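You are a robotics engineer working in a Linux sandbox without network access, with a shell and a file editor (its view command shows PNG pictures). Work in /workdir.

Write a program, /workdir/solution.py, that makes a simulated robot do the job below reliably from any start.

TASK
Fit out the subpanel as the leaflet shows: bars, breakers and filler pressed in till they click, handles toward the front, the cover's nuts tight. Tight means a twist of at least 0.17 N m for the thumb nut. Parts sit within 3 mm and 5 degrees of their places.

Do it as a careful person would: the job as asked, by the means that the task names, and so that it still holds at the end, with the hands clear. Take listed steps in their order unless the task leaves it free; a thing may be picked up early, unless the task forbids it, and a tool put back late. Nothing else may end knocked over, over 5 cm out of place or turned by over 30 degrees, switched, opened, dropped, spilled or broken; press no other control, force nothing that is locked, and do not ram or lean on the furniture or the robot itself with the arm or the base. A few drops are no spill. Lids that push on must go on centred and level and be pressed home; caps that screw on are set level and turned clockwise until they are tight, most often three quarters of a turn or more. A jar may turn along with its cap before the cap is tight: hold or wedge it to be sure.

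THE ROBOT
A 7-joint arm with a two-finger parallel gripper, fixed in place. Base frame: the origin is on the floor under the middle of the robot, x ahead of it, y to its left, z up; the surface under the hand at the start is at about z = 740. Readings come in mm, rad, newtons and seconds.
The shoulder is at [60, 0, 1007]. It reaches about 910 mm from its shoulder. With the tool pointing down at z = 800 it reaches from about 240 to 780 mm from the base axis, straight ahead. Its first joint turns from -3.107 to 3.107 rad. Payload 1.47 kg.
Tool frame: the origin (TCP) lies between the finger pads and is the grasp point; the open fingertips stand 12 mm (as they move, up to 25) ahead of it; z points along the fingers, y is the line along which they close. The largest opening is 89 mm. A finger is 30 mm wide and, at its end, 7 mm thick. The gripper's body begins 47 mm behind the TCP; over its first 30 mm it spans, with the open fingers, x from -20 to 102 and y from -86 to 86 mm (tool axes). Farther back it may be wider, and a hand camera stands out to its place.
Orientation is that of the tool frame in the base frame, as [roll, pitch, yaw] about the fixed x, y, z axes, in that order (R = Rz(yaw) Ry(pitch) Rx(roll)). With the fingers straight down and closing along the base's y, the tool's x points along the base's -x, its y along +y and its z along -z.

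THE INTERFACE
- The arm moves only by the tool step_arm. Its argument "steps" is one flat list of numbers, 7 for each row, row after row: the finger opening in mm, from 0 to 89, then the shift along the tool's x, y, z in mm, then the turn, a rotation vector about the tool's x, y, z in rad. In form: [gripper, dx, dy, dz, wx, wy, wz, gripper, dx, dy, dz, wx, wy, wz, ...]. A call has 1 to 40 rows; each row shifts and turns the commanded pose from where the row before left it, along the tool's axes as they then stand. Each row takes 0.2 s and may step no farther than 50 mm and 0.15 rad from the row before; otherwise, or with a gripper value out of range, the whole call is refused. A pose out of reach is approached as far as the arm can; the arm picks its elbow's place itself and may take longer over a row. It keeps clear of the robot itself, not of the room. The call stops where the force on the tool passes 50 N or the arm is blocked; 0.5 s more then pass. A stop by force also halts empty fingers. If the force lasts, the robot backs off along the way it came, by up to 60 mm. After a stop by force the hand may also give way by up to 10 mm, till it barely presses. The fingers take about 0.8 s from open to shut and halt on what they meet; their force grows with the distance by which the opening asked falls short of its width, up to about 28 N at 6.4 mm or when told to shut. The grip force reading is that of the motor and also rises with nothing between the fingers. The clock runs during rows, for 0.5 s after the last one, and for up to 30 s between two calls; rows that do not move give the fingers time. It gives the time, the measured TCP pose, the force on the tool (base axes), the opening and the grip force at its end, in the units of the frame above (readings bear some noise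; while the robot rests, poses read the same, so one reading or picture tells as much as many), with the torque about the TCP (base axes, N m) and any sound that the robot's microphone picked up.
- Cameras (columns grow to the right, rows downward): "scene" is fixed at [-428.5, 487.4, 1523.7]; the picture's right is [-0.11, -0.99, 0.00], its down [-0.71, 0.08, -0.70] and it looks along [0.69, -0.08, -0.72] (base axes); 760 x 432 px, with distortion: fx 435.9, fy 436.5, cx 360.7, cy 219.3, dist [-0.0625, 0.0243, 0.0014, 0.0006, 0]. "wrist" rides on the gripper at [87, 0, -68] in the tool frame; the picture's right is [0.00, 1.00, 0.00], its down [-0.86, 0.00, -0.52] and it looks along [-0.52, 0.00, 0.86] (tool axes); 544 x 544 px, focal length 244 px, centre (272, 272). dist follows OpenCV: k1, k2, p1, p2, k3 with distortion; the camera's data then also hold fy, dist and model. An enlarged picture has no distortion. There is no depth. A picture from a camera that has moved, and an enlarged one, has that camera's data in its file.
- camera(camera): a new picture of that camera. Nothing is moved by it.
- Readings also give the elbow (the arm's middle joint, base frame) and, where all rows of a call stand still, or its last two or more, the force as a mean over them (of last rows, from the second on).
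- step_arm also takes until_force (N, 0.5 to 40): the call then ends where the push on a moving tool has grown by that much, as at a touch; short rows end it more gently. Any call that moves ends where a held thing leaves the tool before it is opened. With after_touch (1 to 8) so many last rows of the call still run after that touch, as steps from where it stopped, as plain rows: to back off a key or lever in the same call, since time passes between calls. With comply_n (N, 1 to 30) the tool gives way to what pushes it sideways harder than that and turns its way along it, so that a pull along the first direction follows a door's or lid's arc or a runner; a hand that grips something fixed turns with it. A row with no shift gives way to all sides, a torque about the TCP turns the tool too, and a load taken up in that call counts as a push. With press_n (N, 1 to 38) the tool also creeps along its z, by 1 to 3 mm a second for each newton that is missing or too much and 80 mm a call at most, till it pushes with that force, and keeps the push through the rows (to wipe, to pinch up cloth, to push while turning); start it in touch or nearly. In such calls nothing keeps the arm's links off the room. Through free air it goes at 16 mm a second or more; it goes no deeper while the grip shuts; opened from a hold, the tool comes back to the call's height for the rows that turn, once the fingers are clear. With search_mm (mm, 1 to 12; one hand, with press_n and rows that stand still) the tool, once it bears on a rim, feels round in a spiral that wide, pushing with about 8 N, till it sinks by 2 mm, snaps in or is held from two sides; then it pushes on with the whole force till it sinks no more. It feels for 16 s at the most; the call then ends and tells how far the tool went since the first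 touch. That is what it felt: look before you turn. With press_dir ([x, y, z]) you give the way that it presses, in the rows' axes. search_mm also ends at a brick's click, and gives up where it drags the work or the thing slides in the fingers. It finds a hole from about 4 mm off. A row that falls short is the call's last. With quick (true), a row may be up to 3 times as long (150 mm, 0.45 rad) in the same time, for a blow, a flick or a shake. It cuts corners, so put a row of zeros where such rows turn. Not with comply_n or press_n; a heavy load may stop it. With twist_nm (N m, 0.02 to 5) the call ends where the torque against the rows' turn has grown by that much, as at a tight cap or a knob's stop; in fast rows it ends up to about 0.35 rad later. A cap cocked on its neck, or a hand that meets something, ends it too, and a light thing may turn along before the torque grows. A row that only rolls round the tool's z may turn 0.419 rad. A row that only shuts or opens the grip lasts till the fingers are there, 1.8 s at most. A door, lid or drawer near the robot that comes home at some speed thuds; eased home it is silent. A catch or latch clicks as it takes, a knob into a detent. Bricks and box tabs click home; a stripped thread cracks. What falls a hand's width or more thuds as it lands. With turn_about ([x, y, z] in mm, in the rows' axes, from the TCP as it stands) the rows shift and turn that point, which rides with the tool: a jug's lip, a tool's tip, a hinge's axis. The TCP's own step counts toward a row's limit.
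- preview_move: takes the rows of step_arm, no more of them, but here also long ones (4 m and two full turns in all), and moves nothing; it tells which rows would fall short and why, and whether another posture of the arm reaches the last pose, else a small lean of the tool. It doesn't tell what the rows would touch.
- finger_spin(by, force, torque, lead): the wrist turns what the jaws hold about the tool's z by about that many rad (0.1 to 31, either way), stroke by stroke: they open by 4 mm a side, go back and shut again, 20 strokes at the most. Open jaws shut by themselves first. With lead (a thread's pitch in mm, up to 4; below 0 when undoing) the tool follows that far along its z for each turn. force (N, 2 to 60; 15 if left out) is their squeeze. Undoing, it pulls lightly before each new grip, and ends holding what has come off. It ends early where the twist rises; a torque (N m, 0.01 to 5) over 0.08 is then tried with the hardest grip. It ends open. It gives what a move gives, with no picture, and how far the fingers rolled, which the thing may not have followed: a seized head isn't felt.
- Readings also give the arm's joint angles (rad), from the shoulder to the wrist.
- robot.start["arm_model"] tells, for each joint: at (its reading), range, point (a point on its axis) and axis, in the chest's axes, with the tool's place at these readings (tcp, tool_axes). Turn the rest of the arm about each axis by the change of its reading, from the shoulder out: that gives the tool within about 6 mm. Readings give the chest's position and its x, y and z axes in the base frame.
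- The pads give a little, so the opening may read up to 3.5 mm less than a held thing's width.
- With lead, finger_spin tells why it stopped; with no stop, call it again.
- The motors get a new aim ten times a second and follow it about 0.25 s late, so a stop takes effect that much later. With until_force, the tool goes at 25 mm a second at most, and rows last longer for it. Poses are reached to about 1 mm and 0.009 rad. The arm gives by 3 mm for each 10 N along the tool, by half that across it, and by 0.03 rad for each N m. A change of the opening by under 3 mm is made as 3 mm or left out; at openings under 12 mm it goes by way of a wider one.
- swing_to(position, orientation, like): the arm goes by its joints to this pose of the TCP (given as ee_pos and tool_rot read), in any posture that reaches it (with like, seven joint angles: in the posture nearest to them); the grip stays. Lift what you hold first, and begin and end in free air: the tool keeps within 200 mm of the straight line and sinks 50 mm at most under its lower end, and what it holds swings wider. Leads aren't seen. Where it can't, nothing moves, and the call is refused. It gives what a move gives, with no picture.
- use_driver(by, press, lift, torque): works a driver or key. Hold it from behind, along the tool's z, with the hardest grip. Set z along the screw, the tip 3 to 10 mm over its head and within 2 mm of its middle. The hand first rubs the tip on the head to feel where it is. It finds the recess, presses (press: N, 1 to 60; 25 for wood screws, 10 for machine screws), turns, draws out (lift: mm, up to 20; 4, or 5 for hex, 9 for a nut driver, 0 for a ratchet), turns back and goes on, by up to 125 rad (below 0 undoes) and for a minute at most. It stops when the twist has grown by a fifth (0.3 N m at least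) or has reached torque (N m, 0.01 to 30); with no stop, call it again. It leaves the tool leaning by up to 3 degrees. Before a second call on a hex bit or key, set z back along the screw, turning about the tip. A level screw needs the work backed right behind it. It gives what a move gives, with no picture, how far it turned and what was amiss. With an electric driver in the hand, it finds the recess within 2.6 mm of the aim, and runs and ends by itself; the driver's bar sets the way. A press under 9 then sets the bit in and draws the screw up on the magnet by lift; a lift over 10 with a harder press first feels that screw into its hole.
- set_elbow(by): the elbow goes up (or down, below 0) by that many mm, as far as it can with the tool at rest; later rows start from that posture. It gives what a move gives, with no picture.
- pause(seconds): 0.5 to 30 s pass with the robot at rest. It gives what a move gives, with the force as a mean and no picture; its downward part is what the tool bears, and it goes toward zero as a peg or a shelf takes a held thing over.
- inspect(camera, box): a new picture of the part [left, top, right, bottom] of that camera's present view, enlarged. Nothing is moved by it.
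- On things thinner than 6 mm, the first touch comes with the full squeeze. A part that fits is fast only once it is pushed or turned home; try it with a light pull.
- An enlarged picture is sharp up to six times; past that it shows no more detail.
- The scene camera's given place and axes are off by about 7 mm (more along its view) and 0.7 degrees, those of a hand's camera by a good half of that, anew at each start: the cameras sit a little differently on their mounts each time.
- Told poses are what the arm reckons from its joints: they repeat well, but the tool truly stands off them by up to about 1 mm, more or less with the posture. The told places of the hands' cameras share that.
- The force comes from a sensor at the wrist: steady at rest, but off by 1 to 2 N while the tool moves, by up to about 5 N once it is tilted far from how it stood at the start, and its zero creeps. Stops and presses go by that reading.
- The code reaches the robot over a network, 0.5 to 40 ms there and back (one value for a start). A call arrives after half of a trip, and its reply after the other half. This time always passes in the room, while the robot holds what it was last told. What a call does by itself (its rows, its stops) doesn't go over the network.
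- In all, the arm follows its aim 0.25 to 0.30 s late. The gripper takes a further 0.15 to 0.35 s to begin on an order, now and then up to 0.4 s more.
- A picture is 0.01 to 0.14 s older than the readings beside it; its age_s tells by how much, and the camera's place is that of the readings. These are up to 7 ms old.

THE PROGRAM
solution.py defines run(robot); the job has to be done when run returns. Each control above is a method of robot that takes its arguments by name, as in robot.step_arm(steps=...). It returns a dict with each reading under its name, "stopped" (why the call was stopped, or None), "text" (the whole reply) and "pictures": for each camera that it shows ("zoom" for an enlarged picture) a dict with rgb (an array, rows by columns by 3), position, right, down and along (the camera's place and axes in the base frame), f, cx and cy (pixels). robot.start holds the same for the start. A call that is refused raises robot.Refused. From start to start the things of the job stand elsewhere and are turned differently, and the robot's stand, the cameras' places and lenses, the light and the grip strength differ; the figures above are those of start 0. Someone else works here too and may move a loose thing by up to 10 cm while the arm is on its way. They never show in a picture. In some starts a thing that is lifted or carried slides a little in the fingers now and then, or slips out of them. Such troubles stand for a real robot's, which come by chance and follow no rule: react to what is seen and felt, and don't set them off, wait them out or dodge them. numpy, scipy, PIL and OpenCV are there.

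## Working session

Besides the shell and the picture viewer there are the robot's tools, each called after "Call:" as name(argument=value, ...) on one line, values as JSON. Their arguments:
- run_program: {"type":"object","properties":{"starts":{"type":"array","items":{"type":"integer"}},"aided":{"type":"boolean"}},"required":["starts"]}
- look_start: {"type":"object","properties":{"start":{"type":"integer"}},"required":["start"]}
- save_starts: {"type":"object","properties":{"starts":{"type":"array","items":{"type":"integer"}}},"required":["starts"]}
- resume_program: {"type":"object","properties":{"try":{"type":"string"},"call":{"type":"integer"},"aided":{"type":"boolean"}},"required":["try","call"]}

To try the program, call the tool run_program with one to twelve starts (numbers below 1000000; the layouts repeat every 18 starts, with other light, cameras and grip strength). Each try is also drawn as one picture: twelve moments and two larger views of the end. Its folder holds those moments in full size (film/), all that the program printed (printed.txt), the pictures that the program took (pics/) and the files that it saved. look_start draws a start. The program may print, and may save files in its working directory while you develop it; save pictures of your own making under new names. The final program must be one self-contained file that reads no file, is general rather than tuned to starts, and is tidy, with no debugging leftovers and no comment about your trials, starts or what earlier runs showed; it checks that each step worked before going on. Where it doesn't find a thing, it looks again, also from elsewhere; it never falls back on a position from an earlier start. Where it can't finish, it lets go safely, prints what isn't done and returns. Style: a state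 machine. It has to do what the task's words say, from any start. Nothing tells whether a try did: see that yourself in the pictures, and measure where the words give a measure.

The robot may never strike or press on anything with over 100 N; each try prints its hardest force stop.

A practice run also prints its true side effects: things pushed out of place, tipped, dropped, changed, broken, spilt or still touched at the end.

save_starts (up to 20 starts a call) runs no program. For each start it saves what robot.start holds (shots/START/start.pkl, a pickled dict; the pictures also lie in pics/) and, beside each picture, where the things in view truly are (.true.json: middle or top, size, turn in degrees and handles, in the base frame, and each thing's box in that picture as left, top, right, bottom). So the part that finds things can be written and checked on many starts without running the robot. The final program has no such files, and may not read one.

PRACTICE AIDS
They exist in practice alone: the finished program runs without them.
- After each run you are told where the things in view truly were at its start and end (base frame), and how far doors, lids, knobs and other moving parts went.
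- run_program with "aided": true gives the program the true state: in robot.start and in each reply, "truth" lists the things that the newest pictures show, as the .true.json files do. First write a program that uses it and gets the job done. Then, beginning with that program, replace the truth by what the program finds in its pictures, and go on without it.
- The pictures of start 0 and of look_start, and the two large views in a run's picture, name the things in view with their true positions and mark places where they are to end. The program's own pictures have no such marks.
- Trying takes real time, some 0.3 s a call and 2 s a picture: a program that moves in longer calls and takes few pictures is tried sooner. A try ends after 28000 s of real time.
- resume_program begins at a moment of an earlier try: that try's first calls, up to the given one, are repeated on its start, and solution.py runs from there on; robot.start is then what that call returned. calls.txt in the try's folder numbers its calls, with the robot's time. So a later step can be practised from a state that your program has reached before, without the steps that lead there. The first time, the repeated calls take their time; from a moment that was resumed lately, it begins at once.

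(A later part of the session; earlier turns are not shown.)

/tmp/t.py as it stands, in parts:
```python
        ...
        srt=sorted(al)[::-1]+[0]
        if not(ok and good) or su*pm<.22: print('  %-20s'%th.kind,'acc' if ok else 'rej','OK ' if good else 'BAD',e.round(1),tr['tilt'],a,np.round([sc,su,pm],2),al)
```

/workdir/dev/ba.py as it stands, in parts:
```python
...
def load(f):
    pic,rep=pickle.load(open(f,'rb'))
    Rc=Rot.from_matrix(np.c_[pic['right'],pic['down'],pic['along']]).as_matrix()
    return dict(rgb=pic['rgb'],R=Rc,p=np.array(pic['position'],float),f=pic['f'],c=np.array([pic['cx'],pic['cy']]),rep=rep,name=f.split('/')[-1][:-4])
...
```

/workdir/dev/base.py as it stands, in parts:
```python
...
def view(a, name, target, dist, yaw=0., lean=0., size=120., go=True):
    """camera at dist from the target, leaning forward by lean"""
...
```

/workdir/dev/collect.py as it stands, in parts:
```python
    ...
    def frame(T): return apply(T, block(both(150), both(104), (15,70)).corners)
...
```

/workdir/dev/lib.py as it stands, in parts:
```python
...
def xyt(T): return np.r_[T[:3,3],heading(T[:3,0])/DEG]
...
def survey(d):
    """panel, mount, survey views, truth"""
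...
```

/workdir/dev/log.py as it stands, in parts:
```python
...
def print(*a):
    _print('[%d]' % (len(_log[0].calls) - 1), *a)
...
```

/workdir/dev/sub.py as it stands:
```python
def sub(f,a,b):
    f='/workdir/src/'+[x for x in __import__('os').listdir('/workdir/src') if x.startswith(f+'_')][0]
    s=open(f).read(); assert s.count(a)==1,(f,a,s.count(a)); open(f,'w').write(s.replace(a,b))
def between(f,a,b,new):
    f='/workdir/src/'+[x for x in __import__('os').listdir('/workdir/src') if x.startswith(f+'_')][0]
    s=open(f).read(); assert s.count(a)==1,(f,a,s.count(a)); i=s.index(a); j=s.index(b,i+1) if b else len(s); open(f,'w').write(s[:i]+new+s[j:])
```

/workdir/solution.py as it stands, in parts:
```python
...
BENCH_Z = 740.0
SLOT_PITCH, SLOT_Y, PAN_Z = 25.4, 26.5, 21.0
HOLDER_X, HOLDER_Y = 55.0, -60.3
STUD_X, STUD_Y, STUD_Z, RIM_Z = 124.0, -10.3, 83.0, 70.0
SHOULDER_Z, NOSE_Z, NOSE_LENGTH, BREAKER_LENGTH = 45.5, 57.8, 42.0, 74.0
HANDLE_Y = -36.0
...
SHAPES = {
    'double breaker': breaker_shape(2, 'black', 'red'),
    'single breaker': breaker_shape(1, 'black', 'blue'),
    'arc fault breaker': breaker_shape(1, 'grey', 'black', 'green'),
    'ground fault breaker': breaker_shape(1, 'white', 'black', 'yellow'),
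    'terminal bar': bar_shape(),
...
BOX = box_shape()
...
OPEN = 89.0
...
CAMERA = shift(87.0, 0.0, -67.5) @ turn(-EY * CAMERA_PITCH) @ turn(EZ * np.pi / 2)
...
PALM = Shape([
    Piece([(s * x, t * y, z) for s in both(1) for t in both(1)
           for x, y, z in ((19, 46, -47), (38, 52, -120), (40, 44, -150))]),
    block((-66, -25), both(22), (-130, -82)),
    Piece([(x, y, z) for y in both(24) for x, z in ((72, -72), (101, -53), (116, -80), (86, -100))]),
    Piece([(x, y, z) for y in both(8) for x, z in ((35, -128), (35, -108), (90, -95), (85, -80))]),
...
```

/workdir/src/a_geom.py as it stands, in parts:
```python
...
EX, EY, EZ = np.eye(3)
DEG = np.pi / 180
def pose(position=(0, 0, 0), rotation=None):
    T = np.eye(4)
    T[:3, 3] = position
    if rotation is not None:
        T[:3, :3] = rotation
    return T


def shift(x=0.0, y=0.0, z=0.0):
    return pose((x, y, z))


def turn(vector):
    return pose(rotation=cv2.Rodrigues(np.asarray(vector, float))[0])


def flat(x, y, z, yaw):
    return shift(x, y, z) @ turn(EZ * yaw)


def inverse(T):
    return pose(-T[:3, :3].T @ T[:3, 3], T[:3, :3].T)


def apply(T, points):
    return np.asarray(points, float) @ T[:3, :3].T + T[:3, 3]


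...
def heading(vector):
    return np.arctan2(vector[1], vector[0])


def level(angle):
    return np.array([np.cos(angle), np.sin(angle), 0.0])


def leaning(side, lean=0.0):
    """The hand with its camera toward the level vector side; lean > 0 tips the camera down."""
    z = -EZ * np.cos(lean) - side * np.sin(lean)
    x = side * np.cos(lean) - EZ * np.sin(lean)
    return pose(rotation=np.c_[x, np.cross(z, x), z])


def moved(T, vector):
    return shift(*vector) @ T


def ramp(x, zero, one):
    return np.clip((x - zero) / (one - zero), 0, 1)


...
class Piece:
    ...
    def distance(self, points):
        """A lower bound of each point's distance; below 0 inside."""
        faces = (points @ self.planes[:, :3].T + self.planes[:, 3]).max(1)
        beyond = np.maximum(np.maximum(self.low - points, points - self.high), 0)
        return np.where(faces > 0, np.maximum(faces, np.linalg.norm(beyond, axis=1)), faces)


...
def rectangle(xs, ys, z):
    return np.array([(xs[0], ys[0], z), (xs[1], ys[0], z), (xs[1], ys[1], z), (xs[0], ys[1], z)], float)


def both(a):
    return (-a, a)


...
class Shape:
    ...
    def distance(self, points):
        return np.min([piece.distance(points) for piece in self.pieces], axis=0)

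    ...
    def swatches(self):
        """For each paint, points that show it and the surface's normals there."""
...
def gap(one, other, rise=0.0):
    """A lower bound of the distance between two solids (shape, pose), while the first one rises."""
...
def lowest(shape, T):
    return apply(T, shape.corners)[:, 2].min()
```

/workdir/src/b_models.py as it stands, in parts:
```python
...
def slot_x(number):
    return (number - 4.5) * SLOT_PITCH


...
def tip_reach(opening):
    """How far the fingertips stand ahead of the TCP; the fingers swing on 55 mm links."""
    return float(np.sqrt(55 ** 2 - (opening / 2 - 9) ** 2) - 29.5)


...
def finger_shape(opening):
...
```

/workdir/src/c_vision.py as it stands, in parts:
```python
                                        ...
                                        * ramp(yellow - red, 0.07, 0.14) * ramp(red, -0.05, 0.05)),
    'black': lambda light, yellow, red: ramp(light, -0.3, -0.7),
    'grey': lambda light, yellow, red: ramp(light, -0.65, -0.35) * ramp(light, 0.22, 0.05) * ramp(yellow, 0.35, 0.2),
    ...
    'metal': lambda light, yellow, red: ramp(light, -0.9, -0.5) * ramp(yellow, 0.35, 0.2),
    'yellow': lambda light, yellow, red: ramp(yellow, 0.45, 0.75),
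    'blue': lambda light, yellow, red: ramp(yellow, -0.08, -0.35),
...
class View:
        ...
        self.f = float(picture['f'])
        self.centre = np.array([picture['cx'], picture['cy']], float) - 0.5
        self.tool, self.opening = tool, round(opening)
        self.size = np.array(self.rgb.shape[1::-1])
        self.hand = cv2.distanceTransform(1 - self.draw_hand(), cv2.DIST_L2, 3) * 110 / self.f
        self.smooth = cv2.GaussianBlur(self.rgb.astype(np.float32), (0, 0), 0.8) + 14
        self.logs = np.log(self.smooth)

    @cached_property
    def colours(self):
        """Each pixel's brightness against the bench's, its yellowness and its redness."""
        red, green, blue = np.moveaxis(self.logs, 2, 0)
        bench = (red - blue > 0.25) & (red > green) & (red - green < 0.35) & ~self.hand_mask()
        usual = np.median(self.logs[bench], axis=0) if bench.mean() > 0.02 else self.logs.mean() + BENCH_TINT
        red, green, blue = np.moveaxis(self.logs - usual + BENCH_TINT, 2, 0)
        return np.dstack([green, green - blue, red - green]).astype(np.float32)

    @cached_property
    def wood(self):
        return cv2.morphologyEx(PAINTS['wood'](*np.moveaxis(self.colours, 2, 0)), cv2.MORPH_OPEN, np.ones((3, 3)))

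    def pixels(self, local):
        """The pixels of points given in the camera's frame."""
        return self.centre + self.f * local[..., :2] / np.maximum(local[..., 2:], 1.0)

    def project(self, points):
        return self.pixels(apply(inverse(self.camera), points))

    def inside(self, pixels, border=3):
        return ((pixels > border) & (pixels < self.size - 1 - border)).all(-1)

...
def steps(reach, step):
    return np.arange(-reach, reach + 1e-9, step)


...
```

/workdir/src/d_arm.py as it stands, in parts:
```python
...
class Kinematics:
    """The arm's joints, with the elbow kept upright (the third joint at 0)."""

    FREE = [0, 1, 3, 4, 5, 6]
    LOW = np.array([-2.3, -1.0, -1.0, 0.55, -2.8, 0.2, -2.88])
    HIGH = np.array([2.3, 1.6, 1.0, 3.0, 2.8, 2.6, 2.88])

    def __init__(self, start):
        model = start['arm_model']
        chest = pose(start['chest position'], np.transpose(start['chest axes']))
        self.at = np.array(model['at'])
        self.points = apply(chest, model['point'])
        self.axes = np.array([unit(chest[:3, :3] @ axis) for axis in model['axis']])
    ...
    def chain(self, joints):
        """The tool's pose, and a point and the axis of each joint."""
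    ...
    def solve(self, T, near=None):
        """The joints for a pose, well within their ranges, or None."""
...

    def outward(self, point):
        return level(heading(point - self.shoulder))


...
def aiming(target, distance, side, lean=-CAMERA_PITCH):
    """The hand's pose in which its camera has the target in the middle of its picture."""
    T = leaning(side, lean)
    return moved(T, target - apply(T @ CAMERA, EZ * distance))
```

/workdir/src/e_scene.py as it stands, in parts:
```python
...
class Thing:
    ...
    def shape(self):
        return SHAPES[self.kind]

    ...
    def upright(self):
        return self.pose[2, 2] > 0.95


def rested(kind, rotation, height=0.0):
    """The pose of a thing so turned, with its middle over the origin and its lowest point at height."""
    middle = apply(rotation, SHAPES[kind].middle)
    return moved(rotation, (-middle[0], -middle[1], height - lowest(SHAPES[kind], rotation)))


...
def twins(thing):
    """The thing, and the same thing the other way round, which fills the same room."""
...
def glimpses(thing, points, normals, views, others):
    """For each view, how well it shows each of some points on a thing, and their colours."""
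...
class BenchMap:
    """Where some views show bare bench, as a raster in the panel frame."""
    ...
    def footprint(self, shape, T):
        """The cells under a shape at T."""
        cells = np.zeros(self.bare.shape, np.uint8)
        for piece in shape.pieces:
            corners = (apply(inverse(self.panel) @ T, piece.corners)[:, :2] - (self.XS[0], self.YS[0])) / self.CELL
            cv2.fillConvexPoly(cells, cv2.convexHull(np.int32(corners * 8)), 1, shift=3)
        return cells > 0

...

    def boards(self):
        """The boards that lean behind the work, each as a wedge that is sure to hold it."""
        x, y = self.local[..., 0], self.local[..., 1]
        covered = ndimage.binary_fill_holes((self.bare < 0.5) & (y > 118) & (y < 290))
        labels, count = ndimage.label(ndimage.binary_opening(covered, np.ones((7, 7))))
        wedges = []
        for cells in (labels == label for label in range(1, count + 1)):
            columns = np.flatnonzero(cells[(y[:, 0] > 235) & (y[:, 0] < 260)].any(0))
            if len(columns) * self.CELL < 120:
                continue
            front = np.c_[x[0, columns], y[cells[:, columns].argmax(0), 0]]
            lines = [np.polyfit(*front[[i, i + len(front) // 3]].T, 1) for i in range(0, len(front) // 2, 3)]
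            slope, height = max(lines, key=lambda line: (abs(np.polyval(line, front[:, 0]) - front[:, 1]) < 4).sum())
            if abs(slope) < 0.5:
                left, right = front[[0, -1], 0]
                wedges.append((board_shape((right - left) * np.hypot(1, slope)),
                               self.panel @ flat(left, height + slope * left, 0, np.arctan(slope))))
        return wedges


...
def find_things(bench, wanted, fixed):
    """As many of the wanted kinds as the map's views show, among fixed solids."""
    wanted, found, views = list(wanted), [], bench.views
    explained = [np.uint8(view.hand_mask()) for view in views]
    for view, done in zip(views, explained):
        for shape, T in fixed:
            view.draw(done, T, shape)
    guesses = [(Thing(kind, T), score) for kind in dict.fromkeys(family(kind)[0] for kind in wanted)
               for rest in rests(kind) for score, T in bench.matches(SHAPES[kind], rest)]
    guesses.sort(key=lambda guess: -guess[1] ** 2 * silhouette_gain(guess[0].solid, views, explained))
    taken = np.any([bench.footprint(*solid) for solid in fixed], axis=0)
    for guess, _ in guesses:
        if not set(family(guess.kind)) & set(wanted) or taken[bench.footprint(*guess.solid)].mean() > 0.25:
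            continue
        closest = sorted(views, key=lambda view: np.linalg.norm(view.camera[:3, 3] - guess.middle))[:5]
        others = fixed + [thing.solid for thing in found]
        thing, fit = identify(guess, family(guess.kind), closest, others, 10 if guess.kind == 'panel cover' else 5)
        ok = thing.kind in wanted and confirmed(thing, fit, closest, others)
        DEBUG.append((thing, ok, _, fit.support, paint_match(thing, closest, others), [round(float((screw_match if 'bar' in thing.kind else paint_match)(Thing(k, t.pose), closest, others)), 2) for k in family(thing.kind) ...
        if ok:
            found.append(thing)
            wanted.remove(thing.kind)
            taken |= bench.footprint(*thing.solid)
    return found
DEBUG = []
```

```bash
cd /workdir; cat > /tmp/c.py <<'E'
exec(open('/workdir/dev/lib.py').read())
W=['terminal bar']*2+['double breaker']+['arc fault breaker','single breaker']*2+['ground fault breaker','panel cover','thumb nut','thumb nut','filler plate']
np.set_printoptions(precision=2)
for d in '26':
    P,M,V,truth=survey('012_start'+d); DEBUG.clear()
    B=BenchMap(P,V); bo=B.boards(); F=find_things(B,W,[(BOX,P)]+bo)
    seen=set()
    for th,*_ in DEBUG:
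        if th.kind in seen: continue
        seen.add(th.kind)
        vs=sorted(V, key=lambda view: np.linalg.norm(view.camera[:3, 3] - th.middle))[:5]
        s=f'{d} {th.kind[:6]} {th.upright}'
        for paint,(pts,ns) in th.shape.swatches.items():
            g=list(glimpses(th,pts,ns,vs,[t.solid for t in F if t is not th])); w=np.concatenate([x[0] for x in g]); c=np.vstack([x[1] for x in g]); up=np.tile(ns@th.pose[2,:3],len(g))>.7
            s+=f' | {paint} w{w.sum():.1f} s{w@PAINTS[paint](*c.T)/w.sum():.2f} top{np.median(c[(w>0)&up],0) if ((w>0)&up).any() else ""} side{np.median(c[(w>0)&~up],0) if ((w>0)&~up).any() else ""}'
        print(s)
E
python /tmp/c.py
```

```text
2 panel  True | grey w5.2 s0.87 top[0.05 0.02 0.01] side | black w6.1 s0.74 top[-0.64 -0.01  0.01] side[-0.66  0.01 -0.01] | white w6.1 s0.98 top[0.43 0.06 0.  ] side | yellow w4.5 s1.00 top[0.04 0.93 0.2 ] side
2 double True | black w7.8 s0.96 top[-0.8   0.   -0.01] side[-0.71  0.15  0.09] | red w11.2 s0.98 top[-0.83  0.07  0.87] side[-0.67  0.05  0.71]
2 single False | black w24.7 s0.88 top[-0.75  0.02 -0.  ] side[-0.74  0.2   0.12] | blue w8.8 s0.37 top[-0.59 -0.2  -0.04] side[-0.26 -0.07  0.04]
2 arc fa True | grey w11.9 s0.90 top[-0.25  0.03 -0.06] side[-0.08  0.05  0.02] | black w11.4 s0.68 top[-0.72  0.03  0.  ] side[-0.22  0.02 -0.01] | green w7.6 s0.99 top[-0.19  0.36 -0.45] side
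2 ground True | white w9.7 s0.73 top[0.19 0.13 0.04] side[0.36 0.08 0.03] | black w11.2 s0.40 top[-0.45  0.06  0.01] side[0.13 0.07 0.01] | yellow w9.3 s0.15 top[0.12 0.48 0.14] side
2 filler True | black w17.8 s0.93 top[-0.81  0.02  0.01] side[-0.57  0.04  0.02]
2 termin False | metal w7.8 s0.95 top[0.31 0.   0.  ] side[-0.02  0.15  0.1 ] | black w71.9 s0.00 top[0.07 0.01 0.01] side
2 thumb  True | black w38.8 s0.72 top[-0.65  0.02  0.  ] side[-0.31  0.32  0.17]
6 panel  True | grey w5.1 s0.71 top[ 0.09  0.02 -0.01] side | black w6.1 s0.76 top[-0.68  0.   -0.01] side[-0.84  0.   -0.02] | white w5.7 s1.00 top[ 0.48  0.02 -0.01] side | yellow w4.5 s0.98 top[-0.01  0.88  0.18] side
6 double False | black w27.9 s0.98 top[-0.89 -0.01 -0.01] side[-0.91  0.16  0.11] | red w8.8 s0.91 top[-0.88  0.19  0.67] side[-0.92  0.37  0.72]
6 arc fa True | grey w10.8 s0.82 top[-0.12  0.03 -0.1 ] side[-0.17  0.07  0.04] | black w10.2 s0.81 top[-0.81 -0.03 -0.02] side[-0.43 -0.03 -0.04] | green w7.8 s1.00 top[-0.07  0.39 -0.59] side
6 single True | black w12.0 s0.80 top[-0.7  -0.04 -0.02] side[-0.66  0.13  0.08] | blue w11.6 s0.90 top[-0.32 -0.37 -0.26] side[-0.27 -0.31 -0.21]
6 ground True | white w9.0 s0.87 top[0.28 0.14 0.03] side[0.29 0.09 0.05] | black w11.5 s0.50 top[-0.56  0.01 -0.01] side[ 0.12  0.02 -0.01] | yellow w9.4 s0.63 top[0.22 0.68 0.15] side
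6 filler True | black w17.1 s0.90 top[-0.78 -0.01 -0.  ] side[-0.62  0.02  0.02]
6 termin False | metal w7.6 s0.83 top[ 0.46 -0.02 -0.02] side[-0.09  0.29  0.15] | black w62.6 s0.23 top[-0.18 -0.03 -0.02] side
6 thumb  True | black w39.0 s0.48 top[-0.44 -0.02 -0.02] side[-0.42  0.23  0.14]
```

```bash
cd /workdir; python - <<'E'
exec(open('/workdir/dev/sub.py').read())
between('a','''    @cached_property
    def swatches''','''    @cached_property
    def hulls''','''    @cached_property
    def swatches(self):
        """For each paint, points well within the faces that show it, and the normals there."""
        faces = [(mark.paint, mark.outline, mark.normal) for mark in self.marks]
        faces += [(piece.paint, piece.corners[np.abs(piece.corners @ plane[:3] + plane[3]) < 0.01], plane[:3])
                  for piece in self.pieces for plane in piece.planes]
        found = {}
        for paint, face, normal in faces:
            if paint and np.sort(np.ptp(face, axis=0))[1] > 3:
                offsets = face - face.mean(0)
                points = face.mean(0) + 0.8 * (offsets - np.clip(offsets, -4, 4))
                found.setdefault(paint, []).append(np.c_[points, np.tile(normal, (len(face), 1))])
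        return {paint: np.split(np.vstack(rows), 2, axis=1) for paint, rows in found.items()}

''')
sub('c',"'black': lambda light, yellow, red: ramp(light, -0.3, -0.7),","'black': lambda light, yellow, red: ramp(light, -0.1, -0.55),")
sub('c',"ramp(yellow, 0.45, 0.75),","ramp(yellow, 0.42, 0.7),")
E
sed -i 's/su\*pm<.22/su*pm<.25/' /tmp/t.py; python /tmp/t.py 012_start{0,2,3,4,5,6,7,8}; python - <<'E'
exec(open('/workdir/dev/lib.py').read())
st=pickle.load(open('/workdir/shots/0/start.pkl','rb')); K=Kinematics(st)
q=np.array([0,.2,0,1.7,0,1.5,0]); T,p,a=K.chain(q); print(T.round(1)); print(np.c_[p,a].round(1)); print(st['arm_model']['range'])
E
```

```text
012_start0 3.7 12 [([-410.0, 179.0, 2.0], 443), ([143.0, 185.0, 0.0], 238)]
012_start2 3.7 12 [([-365.0, 190.0, -2.0], 438), ([142.0, 188.0, -0.0], 235)]
  terminal bar         acc OK  [-0.2 -1.1  0.6] 90 -90 [0.69 0.5  0.46] [0.5, 0.5]
012_start3 3.5 12 [([-338.0, 173.0, 5.0], 434), ([142.0, 185.0, -0.0], 235)]
012_start4 3.9 12 [([-395.0, 222.0, -7.0], 446), ([142.0, 185.0, -0.0], 235)]
  terminal bar         rej BAD [ 1.6  1.5 -3.4] 0 -91 [0.84 0.25 0.36] [0.5, 0.06]
  terminal bar         rej BAD [ 2.2  0.5 -3.9] 0 -90 [0.85 0.3  0.35] [0.5, 0.05]
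012_start5 3.7 12 [([-405.0, 163.0, 6.0], 447), ([142.0, 187.0, -0.0], 238)]
  terminal bar         rej BAD [ 0.8 -1.7 -3.7] 0 -93 [0.85 0.23 0.34] [0.5, 0.5]
  terminal bar         acc OK  [ 0.1 -0.7  0.1] 90 -90 [0.69 0.57 0.43] [0.5, 0.09]
012_start6 3.8 12 [([-415.0, 211.0, -10.0], 456), ([143.0, 185.0, 0.0], 238)]
  terminal bar         rej BAD [-0.3 -2.6 -4. ] 0 -86 [0.8  0.24 0.33] [0.5, 0.05]
012_start7 3.7 12 [([-352.0, 170.0, 9.0], 440), ([143.0, 185.0, 0.0], 238)]
012_start8 3.7 12 [([-392.0, 146.0, 4.0], 444), ([143.0, 185.0, -0.0], 235)]
[[  1.   -0.   -0.3 528.9]
 [ -0.   -1.    0.    0.1]
 [ -0.3  -0.   -1.  988.3]
 [  0.    0.    0.    1. ]]
[[  59.8    0.  1006.9    0.     0.     1. ]
 [  59.8    0.  1006.9    0.     1.     0. ]
 [ 118.1   -0.  1294.1    0.2    0.     1. ]
 [ 169.4   -0.1 1283.7    0.     1.    -0. ]
 [ 518.6   -0.1 1246.3    0.9   -0.    -0.3]
 [ 518.6   -0.1 1246.3    0.     1.    -0. ]
 [ 567.3   -0.  1133.1   -0.3    0.    -1. ]]
[[-3.05433, 3.05433], [-2.02458, 2.05949], [-3.05433, 3.05433], [-0.05236, 3.15905], [-3.05433, 3.05433], [-1.65806, 3.10669], [-3.05433, 3.05433]]
```

```bash
cd /workdir; python - <<'E'
exec(open('/workdir/dev/sub.py').read())
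sub('d',"[-2.3, -1.0, -1.0, 0.55, -2.8, 0.2, -2.88]","[-2.3, -1.0, -1.0, 0.65, -2.8, 0.25, -2.88]")
sub('d','''    def outward(self, point):''','''    def balls(self, joints):
        """The tool's pose, and the centres and radii of balls that hold the forearm and wrist."""
        T, points, axes = self.chain(joints)
        forearm = np.linspace(points[3], points[5], 6)[:5]
        wrist = points[5] + np.outer(both(22), axes[5])
        housing = apply(T, np.outer((-165, -215, -260), EZ))
        return T, np.vstack([forearm, wrist, housing]), np.repeat((75, 56, 47), (5, 2, 3))

    def outward(self, point):''')
sub('e',"        DEBUG.append(","        DEBUG.append(")
s=open('/workdir/src/e_scene.py').read().replace("for t in twins(thing)]))\n","for t in twins(thing)]))  #dbg\n").replace("DEBUG = []\n","DEBUG = []  #dbg\n")
open('/workdir/src/e_scene.py','w').write(s)
sub('e','''    def boards(self):''','''    def clearings(self, things):
        """Points of the bench, each with its distance from the edge or from what is neither bare nor a thing."""
        bare = np.any([self.bare > 0.6] + [ndimage.binary_dilation(self.footprint(*thing.solid), iterations=4)
                                           for thing in things], axis=0)
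        bare = ndimage.binary_closing(bare, np.ones((3, 3)), iterations=6)
        widths = cv2.distanceTransform(np.uint8(bare), cv2.DIST_L2, 3) * self.CELL
        return apply(self.panel, self.local[::12, ::12].reshape(-1, 3)), widths[::12, ::12].ravel()

    def boards(self):''')
E
cat > src/f_plan.py <<'E'


# ---------------------------------------------------------------- room to move

LIFT = 100.0


class Room:
    """What stands where, and where that leaves room for the arm."""

    def __init__(self, kinematics):
        self.kinematics = kinematics
        self.floor = BENCH_Z
        self.fixed, self.boards, self.stand, self.loose = [], [], [], []

    def solids(self, without=None):
        return self.fixed + self.boards + self.stand + [thing.solid for thing in self.loose if thing is not without]

    def hand_spare(self, T, opening, solids, rise=0.0):
        """The room that the hand has beyond its margins, at T and on its way up; below 0 if too little."""
        fingers = finger_shape(round(opening))
        if lowest(fingers, T) < self.floor + 1.5 or lowest(PALM, T) < self.floor + 5:
            return -1.0
        spare = 25.0
        for shape, margin in ((PALM, 7.0), (fingers, 2.5)):
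            for solid in solids:
                spare = min(spare, gap((shape, T), solid, rise) - margin)
                if spare < 0:
                    return spare
        return spare

    def arm_spare(self, centres, radii, solids):
        distances = [shape.distance(apply(inverse(T), centres)) for shape, T in solids
                     if (np.linalg.norm(centres - apply(T, shape.middle), axis=1) - radii).min() < shape.radius + 35]
        return (np.min([centres[:, 2] - self.floor] + distances, axis=0) - radii).min() - 8

    def posture(self, T, opening, solids, rise=0.0, spare=0.0):
        """The joints at rise above T, if the arm can go straight down from there with room to spare."""
        if self.hand_spare(T, opening, solids, rise) < spare:
            return None
        joints = self.kinematics.solve(T)
        if joints is None or self.arm_spare(*self.kinematics.balls(joints)[1:], solids) < spare:
            return None
        return self.kinematics.solve(moved(T, EZ * rise), joints)

    def routes(self, start, goal, opening, load, solids):
        """Lists of postures by way of which the arm swings clear from start to goal.

        load is the held thing as a solid in the tool's frame, or None."""
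        def spare(joints):
            T, centres, radii = self.kinematics.balls(joints)
            found = [self.hand_spare(T, opening, solids), self.arm_spare(centres, radii, solids)]
            if load:
                found += [gap((load[0], T @ load[1]), solid) - 3 for solid in solids]
                found += [lowest(load[0], T @ load[1]) - self.floor - 20]
            return min(found)

        def clear(a, b):
            n = int((np.abs(b - a) * (800, 700, 400, 550, 300, 350, 200)).max() / 25) + 3
            return all(spare(joints) >= needed for joints in np.linspace(a, b, n)[1:-1])

        def raised(joints, by):
            return np.r_[joints[0], max(joints[1] - by, Kinematics.LOW[1]), joints[2:]]

        needed = min(10, spare(start) - 1, spare(goal) - 1)
        options = [[]]
        for by in (0.12, 0.3, 0.55):
            options += [[raised((start + goal) / 2, by)], [raised(start, by), raised(goal, by)]]
        for vias in options:
            stops = [start, *vias, goal]
            if all(clear(a, b) for a, b in zip(stops, stops[1:])):
                yield vias

    def viewpoint(self, target, distance, sight=-EZ):
        """A pose and joints from which the camera sees the target along about that line of sight."""
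        outward = heading(target - self.kinematics.shoulder)
        options = []
        for swivel, lean, extra in itertools.product(steps(150, 30) * DEG, (0, -15, -31, -48, -62), (0, 70)):
            T = aiming(target, distance + extra, level(outward + swivel), lean * DEG)
            miss = np.linalg.norm((T @ CAMERA)[:3, 2] - sight)
            options.append((miss + 0.1 * abs(swivel) + 0.002 * abs(lean) + 0.002 * extra, T))
        for _, T in sorted(options, key=lambda option: option[0]):
            joints = self.posture(T, OPEN, self.solids(), spare=20)
            if joints is not None:
                return T, joints
        return None


# ---------------------------------------------------------------- how the parts are handled

@dataclass
class Handling:
    """How a kind of part is held while it is fitted, in its own frame."""
    tips: tuple             # the point midway between the fingertips
    sides: tuple            # headings that the hand's camera may have, in degrees
    width: float            # of the part between the fingers
    opening: float          # of the fingers on their way to the part
    release: float          # of the fingers as they leave it in its seat
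    yaws: tuple = (0,)      # turns that make no difference to the seated part, in degrees
    bears: float = 2.0      # how high over its seat it first bears when it is in line
    top: tuple = None       # where shut fingers can press on it, clear of handles and buttons
    piece: int = 0          # the piece by which it is moved about on the bench


def breaker_handling(top=None):
    return Handling((0, 0, SHOULDER_Z + 2), (0, 180), NOSE_LENGTH, 60, 52, top=top)


HANDLING = {
    'terminal bar': Handling((0, 0, 6), (0, 180), 10, 28, 18, (0, 180), top=(0, 0, 17)),
    'double breaker': breaker_handling((0, 10, NOSE_Z)),
    'single breaker': breaker_handling((0, 10, NOSE_Z)),
    'arc fault breaker': breaker_handling(),
    'ground fault breaker': breaker_handling(),
    'panel cover': Handling((0, HANDLE_Y, 5), (0, 180), 8, 30, 26),
    'thumb nut': Handling((0, 0, 7.5), range(0, 360, 30), 24, 40, 36, range(0, 360, 30), bears=7.0),
    'filler plate': Handling((0, 0, 13), (90, -90), 6, 20, 13, (0, 180), top=(0, 0, 19.6), piece=2),
}


@dataclass
class Task:
    """A part and its seat in the panel frame. The fingers are wider than a breaker, so they
    hold it aside, away from a neighbour; one that is hemmed in on both sides is let go early."""
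    name: str
    kind: str
    seat: tuple
    aside: float = 0.0
    hemmed_in: bool = False


def breaker_task(kind, *slots, **options):
    name = f"{kind} in slot {'-'.join(map(str, slots))}"
    return Task(name, kind, (slot_x(np.mean(slots)), SLOT_Y, PAN_Z), **options)


TASKS = [
    Task('left terminal bar', 'terminal bar', (-HOLDER_X, HOLDER_Y, PAN_Z)),
    Task('right terminal bar', 'terminal bar', (HOLDER_X, HOLDER_Y, PAN_Z)),
    breaker_task('double breaker', 1, 2),
    breaker_task('arc fault breaker', 3, aside=4.5),
    breaker_task('arc fault breaker', 7),
    breaker_task('single breaker', 4, aside=4.5),
    breaker_task('ground fault breaker', 5, aside=4.5),
    breaker_task('single breaker', 6, hemmed_in=True),
    Task('cover', 'panel cover', (0, 0, RIM_Z)),
    Task('left thumb nut', 'thumb nut', (-STUD_X, STUD_Y, RIM_Z + 2)),
    Task('right thumb nut', 'thumb nut', (STUD_X, STUD_Y, RIM_Z + 2)),
    Task('filler in slot 8', 'filler plate', (slot_x(8), SLOT_Y, RIM_Z - 3)),
]


# ---------------------------------------------------------------- planning a move

@dataclass
class Move:
    """One trip of a thing in the fingers."""
    thing: Thing
    hold: np.ndarray            # the hand's pose in the thing's frame
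    width: float
    opening: float
    goal: np.ndarray = None     # the thing's pose when the fingers open
    rest: np.ndarray = None     # its pose after that, if it is set down on the bench


def pinch(tips, side, width, lean=0.0):
    """The hand's pose with its fingertips at a point."""
    T = leaning(side, lean)
    return moved(T, tips - T[:3, 2] * tip_reach(width))


def turns_to_upright(T):
    return int(round(1 - T[2, 2]))


def pad_share(hand, width, corners):
    """How well the finger pads cover a convex piece, from 0 to 1."""
    face = cv2.convexHull(np.float32(apply(inverse(hand), corners)[:, [0, 2]]))
    tip = tip_reach(width)
    pad = np.float32(rectangle(both(15), (tip - 30, tip), 0)[:, :2])
    return cv2.intersectConvexConvex(face, pad)[0] / min(cv2.contourArea(face), 700)


class Planner:
    """Chooses the next move for a thing: into its seat, upright, or to where there is room for that."""

    def __init__(self, room, panel, clearings):
        self.room, self.panel, self.clearings = room, panel, clearings

    def plan(self, thing, task):
        def can_go_on(later, solids):
            return self.fitting(later, task, solids) or next(self.takings(later, solids, True), None)

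        solids = self.room.solids(thing)
        move = self.fitting(thing, task, solids)
        for tipping in (True, False):
            move = move or self.setting_down(thing, self.takings(thing, solids, tipping), can_go_on)
        for other in sorted(self.room.loose, key=lambda other: gap(other.solid, thing.solid)):
            if not move and other is not thing and other.kind != 'panel cover' and gap(other.solid, thing.solid) < 80:
                move = self.setting_down(other, self.takings(other, self.room.solids(other), False),
                                         lambda later, _: gap(later.solid, thing.solid) > 150)
        return move

    def fitting(self, thing, task, solids):
        """The move that takes an upright thing to its seat, or None."""
        if not thing.upright:
            return None
        how = HANDLING[thing.kind]
        holds = [pinch(how.tips + EX * task.aside, level(side * DEG), how.width) for side in how.sides]
        holds.sort(key=lambda hold: (-min(12, self.room.hand_spare(thing.pose @ hold, how.opening, solids, LIFT)),
                                     -(thing.pose @ hold)[:3, 0] @ self.room.kinematics.outward(thing.middle)))
        for hold in holds:
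            if self.room.posture(thing.pose @ hold, how.opening, solids, LIFT) is None:
                continue
            goals = [self.panel @ flat(*task.seat, yaw * DEG) for yaw in how.yaws]
            for goal in sorted(goals, key=lambda goal: -(goal @ hold)[:3, 0] @ self.room.kinematics.outward(goal[:3, 3])):
                if self.room.posture(goal @ hold, how.release, self.room.boards, LIFT) is not None:
                    return Move(thing, hold, how.width, how.opening, goal)
        return None

    def grips(self, thing, tipping):
        """Holds with which a thing can be set down again as it lies, or else tipped a quarter turn
        toward upright. Each comes with its merit, and with goal and rest given over the origin."""
        corners = apply(thing.pose, thing.shape.pieces[HANDLING[thing.kind].piece].corners)
        sides = [s * axis for axis in thing.pose[:3, :3].T if abs(axis[2]) < 0.3 for s in both(1)]
        if thing.kind == 'thumb nut':
            sides = [level(angle) for angle in np.arange(0, 360, 30) * DEG]
        for side, way in itertools.product(sides, both(1) if tipping else (0,)):
            side = level(heading(side))
            across = np.cross(EZ, side)
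            width = np.ptp(corners @ across)
            rest = rested(thing.kind, turn(across * way * np.pi / 2) @ thing.pose)
            if width > OPEN - 8 or turns_to_upright(rest) != turns_to_upright(thing.pose) - abs(way):
                continue
            opening = min(OPEN, width + 14)
            topple = np.arctan2(np.ptp(apply(rest, thing.shape.corners) @ side) / 2, apply(rest, thing.shape.middle)[2])
            for lean, short, depth in itertools.product(np.arange(-70, 31, 5 if tipping else 10) * DEG,
                                                        (0, 0.3, 0.55) if tipping else (0,), (10, 0, -10)):
                swing = way * (np.pi / 2 - short * topple)
                if not -72 * DEG < lean + swing < 32 * DEG:
                    continue
                goal = rested(thing.kind, turn(across * swing) @ thing.pose)
                hand = pinch(corners.mean(0) + leaning(side, lean)[:3, 2] * depth, side, width, lean)
                hold = self.cleared(thing, inverse(thing.pose) @ hand, width, goal)
                share = pad_share(thing.pose @ hold, width, corners)
                if share > 0.25 and gap((PALM, hold), (thing.shape, np.eye(4))) > 4:
                    merit = share - 0.5 * short - 0.3 * abs(lean) - 0.2 * abs(lean + swing)
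                    yield merit, Move(thing, hold, width, opening, goal, rest)

    def cleared(self, thing, hold, width, goal):
        """The hold, shifted till the hand is clear of the bench at both ends of the move and of the thing's ledges."""
        for T, floor in ((thing.pose, self.room.floor), (goal, 0.0)) * 2:
            lack = max(floor + 2 - lowest(finger_shape(round(width)), T @ hold), floor + 6 - lowest(PALM, T @ hold))
            hold = moved(hold, T[2, :3] * max(lack, 0))
        for _ in range(12):
            if gap((finger_shape(round(width) + 4), hold), (thing.shape, np.eye(4))) < 1.2:
                hold = moved(hold, thing.pose[2, :3] * 1.5)
        return hold

    def takings(self, thing, solids, tipping):
        """Those of the grips for which the arm has room where the thing lies, the best first."""
        for _, move in sorted(self.grips(thing, tipping), key=lambda grip: -grip[0]):
            if self.room.posture(thing.pose @ move.hold, move.opening, solids, LIFT) is not None:
                yield move

    def setting_down(self, thing, takings, good):
        """The first of some takings for which there is a good place on the bench, or None."""
        takings = list(itertools.islice(takings, 12))
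        solids = self.room.solids(thing)
        spots = self.spots(thing, solids) if takings else []
        for spare, move, spot in itertools.product((12, 0), takings, spots):
            outward = self.room.kinematics.outward(spot)
            facing = heading(outward) - heading((move.goal @ move.hold)[:3, 1]) + np.pi / 2
            for swivel in sorted(steps(150, 30) * DEG, key=abs):
                place = flat(*spot[:2], self.room.floor, facing + swivel)
                if self.room.posture(place @ move.goal @ move.hold, move.opening, solids, LIFT, spare) is None:
                    continue
                if good(Thing(thing.kind, place @ move.rest), solids):
                    move.goal, move.rest = place @ move.goal, place @ move.rest
                    return move
        return None

    def spots(self, thing, solids):
        """Free points of the bench within easy reach, the best first."""
        points, widths = self.clearings
        distances = np.min([shape.distance(apply(inverse(T), points + EZ * 6)) for shape, T in solids], axis=0)
        free = np.minimum(distances, widths) - thing.shape.radius
        reach = np.linalg.norm((points - self.room.kinematics.shoulder)[:, :2], axis=1)
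        cost = np.abs(reach - 480) / 100 + np.linalg.norm(points - thing.middle, axis=1) / 300 - np.minimum(free, 60) / 25
        usable = np.flatnonzero((free > 8) & (reach > 280) & (reach < 660))
        chosen = []
        for point in points[usable[np.argsort(cost[usable])]]:
            if all(np.linalg.norm(point - other) > 55 for other in chosen):
                chosen.append(point)
        return chosen[:14]
E
cat > /tmp/p.py <<'E'
exec(open('/workdir/dev/lib.py').read())
W=[t.kind for t in TASKS]
def lean_of(T): return round(np.degrees(np.arcsin(-T[2,0])))
for d in sys.argv[1:]:
    P,M,V,truth=survey(d); s=int(d.split('start')[1])%18
    B=BenchMap(P,V); room=Room(Kinematics(pickle.load(open(f'/workdir/shots/{s}/start.pkl','rb'))))
    room.floor=P[2,3]; room.fixed=[(BOX,P)]; room.boards=B.boards(); room.loose=find_things(B,W,room.fixed+room.boards)
    pl=Planner(room,P,B.clearings(room.loose)); out=[]
    for task in TASKS:
        th=min((t for t in room.loose if t.kind==task.kind),key=lambda t:not t.upright)
        for k in range(5):
            t0=time.time(); m=pl.plan(th,task); dt=time.time()-t0
            if m is None: out.append(f'{task.name}: NO PLAN {dt:.1f} r={np.linalg.norm((th.middle-room.kinematics.shoulder)[:2]):.0f}'); break
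            if m.rest is None: break
            c=apply(m.thing.pose,m.thing.shape.pieces[HANDLING[m.thing.kind].piece].corners)
            out.append(f"{task.name[:10]}{'' if m.thing is th else ' OTHER'}: lean {lean_of(m.thing.pose@m.hold)}->{lean_of(m.goal@m.hold)} w{m.width:.0f} share {pad_share(m.thing.pose@m.hold,m.width,c):.2f} {apply(inverse(P),m.thing.middle)[:2].round()}->{apply(inverse(P),m.rest[:3,3])[:2].round()} {dt:.1f}s")
            m.thing.pose=m.rest
        room.loose.remove(th); room.fixed.append((th.shape,P@shift(*task.seat)))
    print(d,*out,sep='\n   ')
E
python /tmp/p.py 012_start{0,2,3,4,5,6,7,8}
```

```text
012_start0
   left termi: lean 0->0 w16 share 0.34 [ -49. -171.]->[ 518. -142.] 0.4s
   left termi: lean -60->12 w80 share 0.37 [ 520. -150.]->[ 520. -150.] 0.1s
   right term OTHER: lean 0->0 w74 share 1.05 [ 190. -100.]->[ 520. -150.] 0.6s
   right term OTHER: lean 0->0 w24 share 0.86 [ 180. -197.]->[ 430. -180.] 0.9s
   right terminal bar: NO PLAN 0.3 r=350
   double bre: lean 0->0 w74 share 1.29 [374.  77.]->[431.  43.] 0.6s
   double bre: lean 15->-64 w74 share 1.29 [460.  60.]->[490.  60.] 0.3s
012_start2
   left termi: lean 0->0 w80 share 0.80 [-134. -156.]->[-106. -173.] 0.5s
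   left termi: lean -60->12 w80 share 0.37 [-110. -180.]->[-110. -180.] 0.1s
   right term: lean -10->-10 w80 share 0.50 [ 132. -167.]->[ 482. -147.] 0.6s
   right term: lean -60->12 w80 share 0.37 [ 490. -150.]->[ 490. -150.] 0.1s
   single bre: lean 15->-69 w74 share 0.65 [288.  37.]->[280.   0.] 0.2s
012_start3
   left termi: lean -30->-30 w80 share 0.35 [  29. -158.]->[-505. -126.] 0.6s
   left termi: lean -55->17 w80 share 0.30 [-500. -120.]->[-500. -120.] 0.1s
   right term: lean 10->10 w80 share 0.57 [ -74. -167.]->[-505. -126.] 0.8s
   right term: lean -55->17 w80 share 0.30 [-500. -120.]->[-500. -120.] 0.1s
   double bre: lean 10->10 w50 share 1.29 [380. 109.]->[ 520. -120.] 0.3s
   ground fau: lean 25->-65 w74 share 0.74 [393. -67.]->[400. -60.] 0.2s
   single bre: lean 20->-64 w74 share 0.72 [295.  87.]->[370. -30.] 0.3s
012_start4
   left termi: lean 0->0 w80 share 0.88 [  48. -150.]->[  10. -180.] 0.2s
   single bre: lean 20->-64 w74 share 0.71 [302. 123.]->[ 520. -120.] 0.2s
   single bre: lean 0->0 w74 share 0.96 [286. -34.]->[257. -24.] 0.5s
   single bre: lean 25->-65 w74 share 0.77 [280.  -0.]->[ 370. -150.] 0.2s
   cover: NO PLAN 0.0 r=709
012_start5
   right term: lean 0->0 w80 share 0.79 [  90. -163.]->[ 348. -178.] 0.4s
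   right term: lean -55->17 w80 share 0.30 [ 340. -180.]->[ 340. -180.] 0.1s
   ground fau: lean 25->-65 w74 share 0.72 [382. -34.]->[370.  -0.] 0.2s
012_start6
   right term: lean -60->12 w80 share 0.39 [ 131. -169.]->[ 130. -180.] 0.1s
   double bre OTHER: lean -30->-30 w25 share 1.04 [306. 106.]->[ 340. -180.] 1.3s
   double bre: lean -20->-20 w46 share 0.75 [379. 107.]->[ 450. -182.] 1.1s
   double bre: lean 15->-64 w74 share 1.29 [ 460. -150.]->[ 460. -150.] 0.3s
   arc fault : lean -10->-10 w25 share 1.26 [203. 105.]->[ 100. -180.] 0.4s
   ground fau: lean 0->0 w25 share 1.29 [374.   1.]->[250.   0.] 0.3s
012_start7
   right term: lean -55->17 w80 share 0.30 [ -60. -188.]->[ -80. -180.] 0.1s
   double bre: lean 0->-70 w74 share 1.29 [438. -30.]->[ 490. -150.] 0.5s
   filler in slot 8: NO PLAN 0.2 r=389
012_start8
   left termi: lean 0->0 w80 share 0.80 [ -56. -178.]->[ 407. -147.] 0.4s
   left termi: lean -55->17 w80 share 0.30 [ 400. -150.]->[ 400. -150.] 0.1s
   right term: lean 0->0 w16 share 0.31 [  46. -166.]->[ 407. -147.] 0.7s
   right term: lean -55->17 w80 share 0.30 [ 400. -150.]->[ 400. -150.] 0.1s
   arc fault : lean 0->0 w74 share 0.93 [190.  45.]->[ 369. -162.] 0.4s
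   arc fault : lean 25->-65 w74 share 0.77 [ 400. -150.]->[ 400. -150.] 0.1s
```

```bash
cd /workdir; sed -n '/^def run/,$p' runs/009_start1/solution.py | head -50; cut -c1-150 runs/009_start1/printed.txt | head -30
```

```text
def run(robot):
    a = Arm(robot); K=Kin(robot.start)
    s=np.array([0,-1.,0])
    swing(a,K,[300,-25,850],lean(s,0))
    for g,th in ((20,0),(80,0),(80,15),(80,-30),(80,-57)):
        R=lean(s,np.radians(th)); a.jaw(g,5)
        low=max((R@[x,0,tip(g)])[2]*-1 for x in (-15,15))
        p=np.array([295,-25,740+low])
        go(a,p+[0,0,25],R); go(a,p+[0,0,5],R); go(a,p-[0,0,6],R,1,until_force=3); print(g,th,'low',round(a.p[2]-p[2],1),a.rep['wrist_force'],a.rep['stopped'][:20])
        if th==-57: scene(a,'t57',p+[0,60,40],70)
        go(a,p+[0,0,25],R)
    go(a,[295,-25,850],lean(s,0))
    s=np.array([np.cos(np.radians(251)),np.sin(np.radians(251)),0]); c=np.array([300.3,-92.9,745])
    t1,t2=np.radians(15),np.radians(57)
    R=lean(s,t1); a.jaw(89,3)
    corner=c+s*(-8+27)+[0,0,-5+1.]
    p=corner-R@[15,0,tip(80)]
    go(a,p+[0,0,60],R); go(a,p+[0,0,8],R,20); a.snap('pre',[136,200,408,472]); go(a,p,R,2); log(a,'at'); a.jaw(0,5); log(a,'grip')
    hold=a.R.T@(c-a.p); print(hold)
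    go(a,p+[0,0,50],R,10); log(a,'lift'); a.snap('held',[136,200,408,472])
    R2=lean([0,-1,0],-t2)
    p2=np.array([295,-40,749.])-R2@hold
    go(a,p2+[0,0,40],R2); go(a,p2+[0,0,6],R2,10); a.snap('held2',[136,200,408,472]); go(a,p2-[0,0,6],R2,1,until_force=3); log(a,'down'); print(a.p-p2)
    a.jaw(89,5); log(a,'open'); a.snap('rel',[136,200,408,472])
    go(a,a.p+[0,0,60],R2,10)
    sview(a,K,'after',[295,-40,750],220,np.pi,0,120)
swing [-0.5  0.  -0.2] [-0.1  -0.67  0.    2.98 -0.    0.83  1.47] [-0.1  -0.67  0.    2.98  0.    0.83  1.46] 5.3 None
20 0 low 0.5 [-0.1, -0.1, 0.3] stopped in row 7: th
80 0 low 0.8 [-0.6, 0.2, 1.2] stopped in row 7: th
80 15 low 0.8 [-0.9, -0.3, 1.4] stopped in row 6: th
80 -30 low 0.5 [0.8, 0.2, 0.6] stopped in row 7: th
80 -57 low -0.2 [0.6, 0.7, 1.1] stopped in row 8: th
at uvz [  99.  -183.    20.1] F [ 0.1 -0.8  0.1] M [0.01, -0.11, -0.03] gap 88.3 0.1  
grip uvz [  98.9 -182.3   20.7] F [-0.3 -1.3  4. ] M [0.07, -0.03, -0.01] gap 80.0 27.9  
[-3.51254636  0.38354932 17.16580636]
lift uvz [  99.  -183.1   69.2] F [-0.1  0.  -0.1] M [-0.02, 0.0, -0.01] gap 80.0 27.7  
down uvz [  26.9 -185.    22.3] F [-0.6  1.5  0.8] M [-0.06, 0.14, -0.19] gap 80.0 27.8 stopped in row 8: the force on the tool changed by as much a 
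[ 0.11645068 -0.88338671  1.00496254]
open uvz [  26.9 -185.1   22.3] F [-0.6  1.3 -0.2] M [-0.06, 0.09, -0.18] gap 88.8 0.0  
no ik [255.85635586 -40.         866.74897035]
```

```bash
cd /workdir; python - <<'E'
exec(open('/workdir/dev/sub.py').read())
sub('f',"lowest(fingers, T) < self.floor + 1.5 or","lowest(fingers, T) < self.floor or")
sub('f','''        for T, floor in ((thing.pose, self.room.floor), (goal, 0.0)) * 2:
            lack = max(floor + 2 - lowest(finger_shape(round(width)), T @ hold), floor + 6 - lowest(PALM, T @ hold))''','''        for T, floor in ((thing.pose, self.room.floor + 1.5), (goal, 0.5)) * 2:
            lack = max(floor - lowest(finger_shape(round(width)), T @ hold), floor + 5 - lowest(PALM, T @ hold))''')
E
cat > /tmp/p2.py <<'E'
exec(open('/workdir/dev/lib.py').read())
W=[t.kind for t in TASKS]
def lean_of(T): return round(np.degrees(np.arcsin(-T[2,0])))
def setup(d):
    global P,room,pl
    P,M,V,truth=survey(d); s=int(d.split('start')[1])%18
    B=BenchMap(P,V); room=Room(Kinematics(pickle.load(open(f'/workdir/shots/{s}/start.pkl','rb'))))
    room.floor=P[2,3]; room.fixed=[(BOX,P)]; room.boards=B.boards(); room.loose=find_things(B,W,room.fixed+room.boards)
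    pl=Planner(room,P,B.clearings(room.loose))
def why(T,op,solids):
    q=room.kinematics.solve(T)
    return round(room.hand_spare(T,op,solids,LIFT),1), None if q is None else (q.round(1).tolist(), round(room.arm_spare(*room.kinematics.balls(q)[1:],solids)), room.kinematics.solve(moved(T,EZ*LIFT),q) is not None)
setup('012_start0')
for th in room.loose:
    if 'bar' in th.kind:
        print(xyt(inverse(P)@th.pose), heading((inverse(P)@th.pose)[:3,2])/DEG, apply(inverse(P),room.kinematics.shoulder))
        seen=set()
        for me,m in sorted(pl.grips(th,True),key=lambda g:-g[0]):
            k=(lean_of(th.pose@m.hold),lean_of(m.goal@m.hold))
            if k not in seen: seen.add(k); print(round(me,2),k,round(pad_share(th.pose@m.hold,80,apply(th.pose,th.shape.corners)),2),why(th.pose@m.hold,89,room.solids(th)))
setup('012_start7')
th=[t for t in room.loose if 'filler' in t.kind][0]; room.loose=[th]; room.fixed.append((SHAPES['panel cover'],P@shift(z=70)))
print(xyt(inverse(P)@th.pose))
for me,m in sorted(pl.grips(th,False),key=lambda g:-g[0])[:60:5]: print(round(me,2),lean_of(th.pose@m.hold),round(m.width),why(th.pose@m.hold,m.opening,room.solids(th)))
for y in (0,np.pi): print(why(P@flat(*TASKS[-1].seat,y)@pinch((0,0,13),EY,6),13,room.boards))
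E
python /tmp/p2.py | sed 's/np.float64//g'
```

```text
[ -41.957 -174.16     4.922 -109.91 ] 160.0900835075494 [ 142.578 -487.729  265.688]
-0.19 (-60, 12) 0.44 ((-16.6), None)
-0.23 (-60, 20) 0.3 ((-16.3), None)
-0.24 (-55, 17) 0.39 ((-16.4), None)
-0.3 (-50, 22) 0.32 ((-16.1), ([1.6, 0.6, 0.0, 1.9, -0.3, 1.5, 2.9], 22, True))
-0.35 (-45, 27) 0.25 ((-14.0), ([1.5, 0.6, 0.0, 1.9, -0.3, 1.4, 2.9], 29, True))
[  42.915 -154.965    5.198  127.809] 37.809089338770704 [ 142.578 -487.729  265.688]
-0.17 (-60, 12) 0.47 ((-46.5), ([0.6, 0.6, 0.0, 2.1, 0.6, 1.4, -2.8], -11, True))
-0.22 (-60, 20) 0.32 ((-45.8), ([0.6, 0.6, 0.0, 2.1, 0.6, 1.4, -2.8], -8, True))
-0.22 (-55, 17) 0.4 ((-41.6), ([0.7, 0.5, 0.0, 2.1, 0.6, 1.3, -2.8], -2, True))
-0.27 (-55, 25) 0.26 ((-41.1), ([0.7, 0.5, 0.0, 2.1, 0.6, 1.3, -2.8], 0, True))
-0.28 (-50, 22) 0.33 ((-40.4), ([0.7, 0.5, 0.0, 2.2, 0.6, 1.2, -2.8], 7, True))
-0.29 (15, -57) 0.26 ((-29.2), ([0.9, 0.1, 0.0, 2.5, 0.4, 0.6, 0.7], 60, True))
-0.34 (-45, 27) 0.26 ((-35.8), ([0.7, 0.4, 0.0, 2.2, 0.6, 1.2, -2.7], 17, True))
[  21.349 -149.455   -0.421  173.222]
0.83 0 6 ((-8.2), ([0.7, 0.1, 0.0, 2.5, 0.0, 0.5, 0.0], 82, True))
0.55 10 28 ((-0.1), ([0.7, 0.1, 0.0, 2.5, 0.4, 0.5, 1.2], 83, True))
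0.55 -10 6 ((0.4), None)
0.5 0 28 ((-10.9), ([0.7, 0.1, 0.0, 2.5, 0.0, 0.5, -1.5], 86, True))
0.41 -10 28 ((-12.1), ([0.8, 0.1, 0.0, 2.5, -0.3, 0.5, 2.0], 82, True))
0.34 20 28 ((-1.3), ([0.6, 0.2, 0.0, 2.5, 0.6, 0.6, 0.9], 79, True))
0.33 -20 28 ((-1.3), ([0.6, 0.2, 0.0, 2.5, 0.6, 0.6, -2.2], 78, True))
0.29 20 6 ((18.4), None)
0.2 -60 28 ((-19.3), ([1.2, 0.5, 0.0, 2.2, -0.9, 1.3, 2.7], 0, True))
0.19 30 28 ((-6.6), ([0.9, 0.2, 0.0, 2.4, -0.7, 0.8, -0.7], 61, True))
0.09 -30 6 ((17.9), None)
0.05 30 6 ((-8.8), ([0.7, 0.5, 0.0, 2.0, 0.0, 1.2, 0.0], 36, True))
(25.0, ([0.6, 0.5, 0.0, 1.8, 0.0, 0.9, -0.2], 215, True))
((23.7), None)
```

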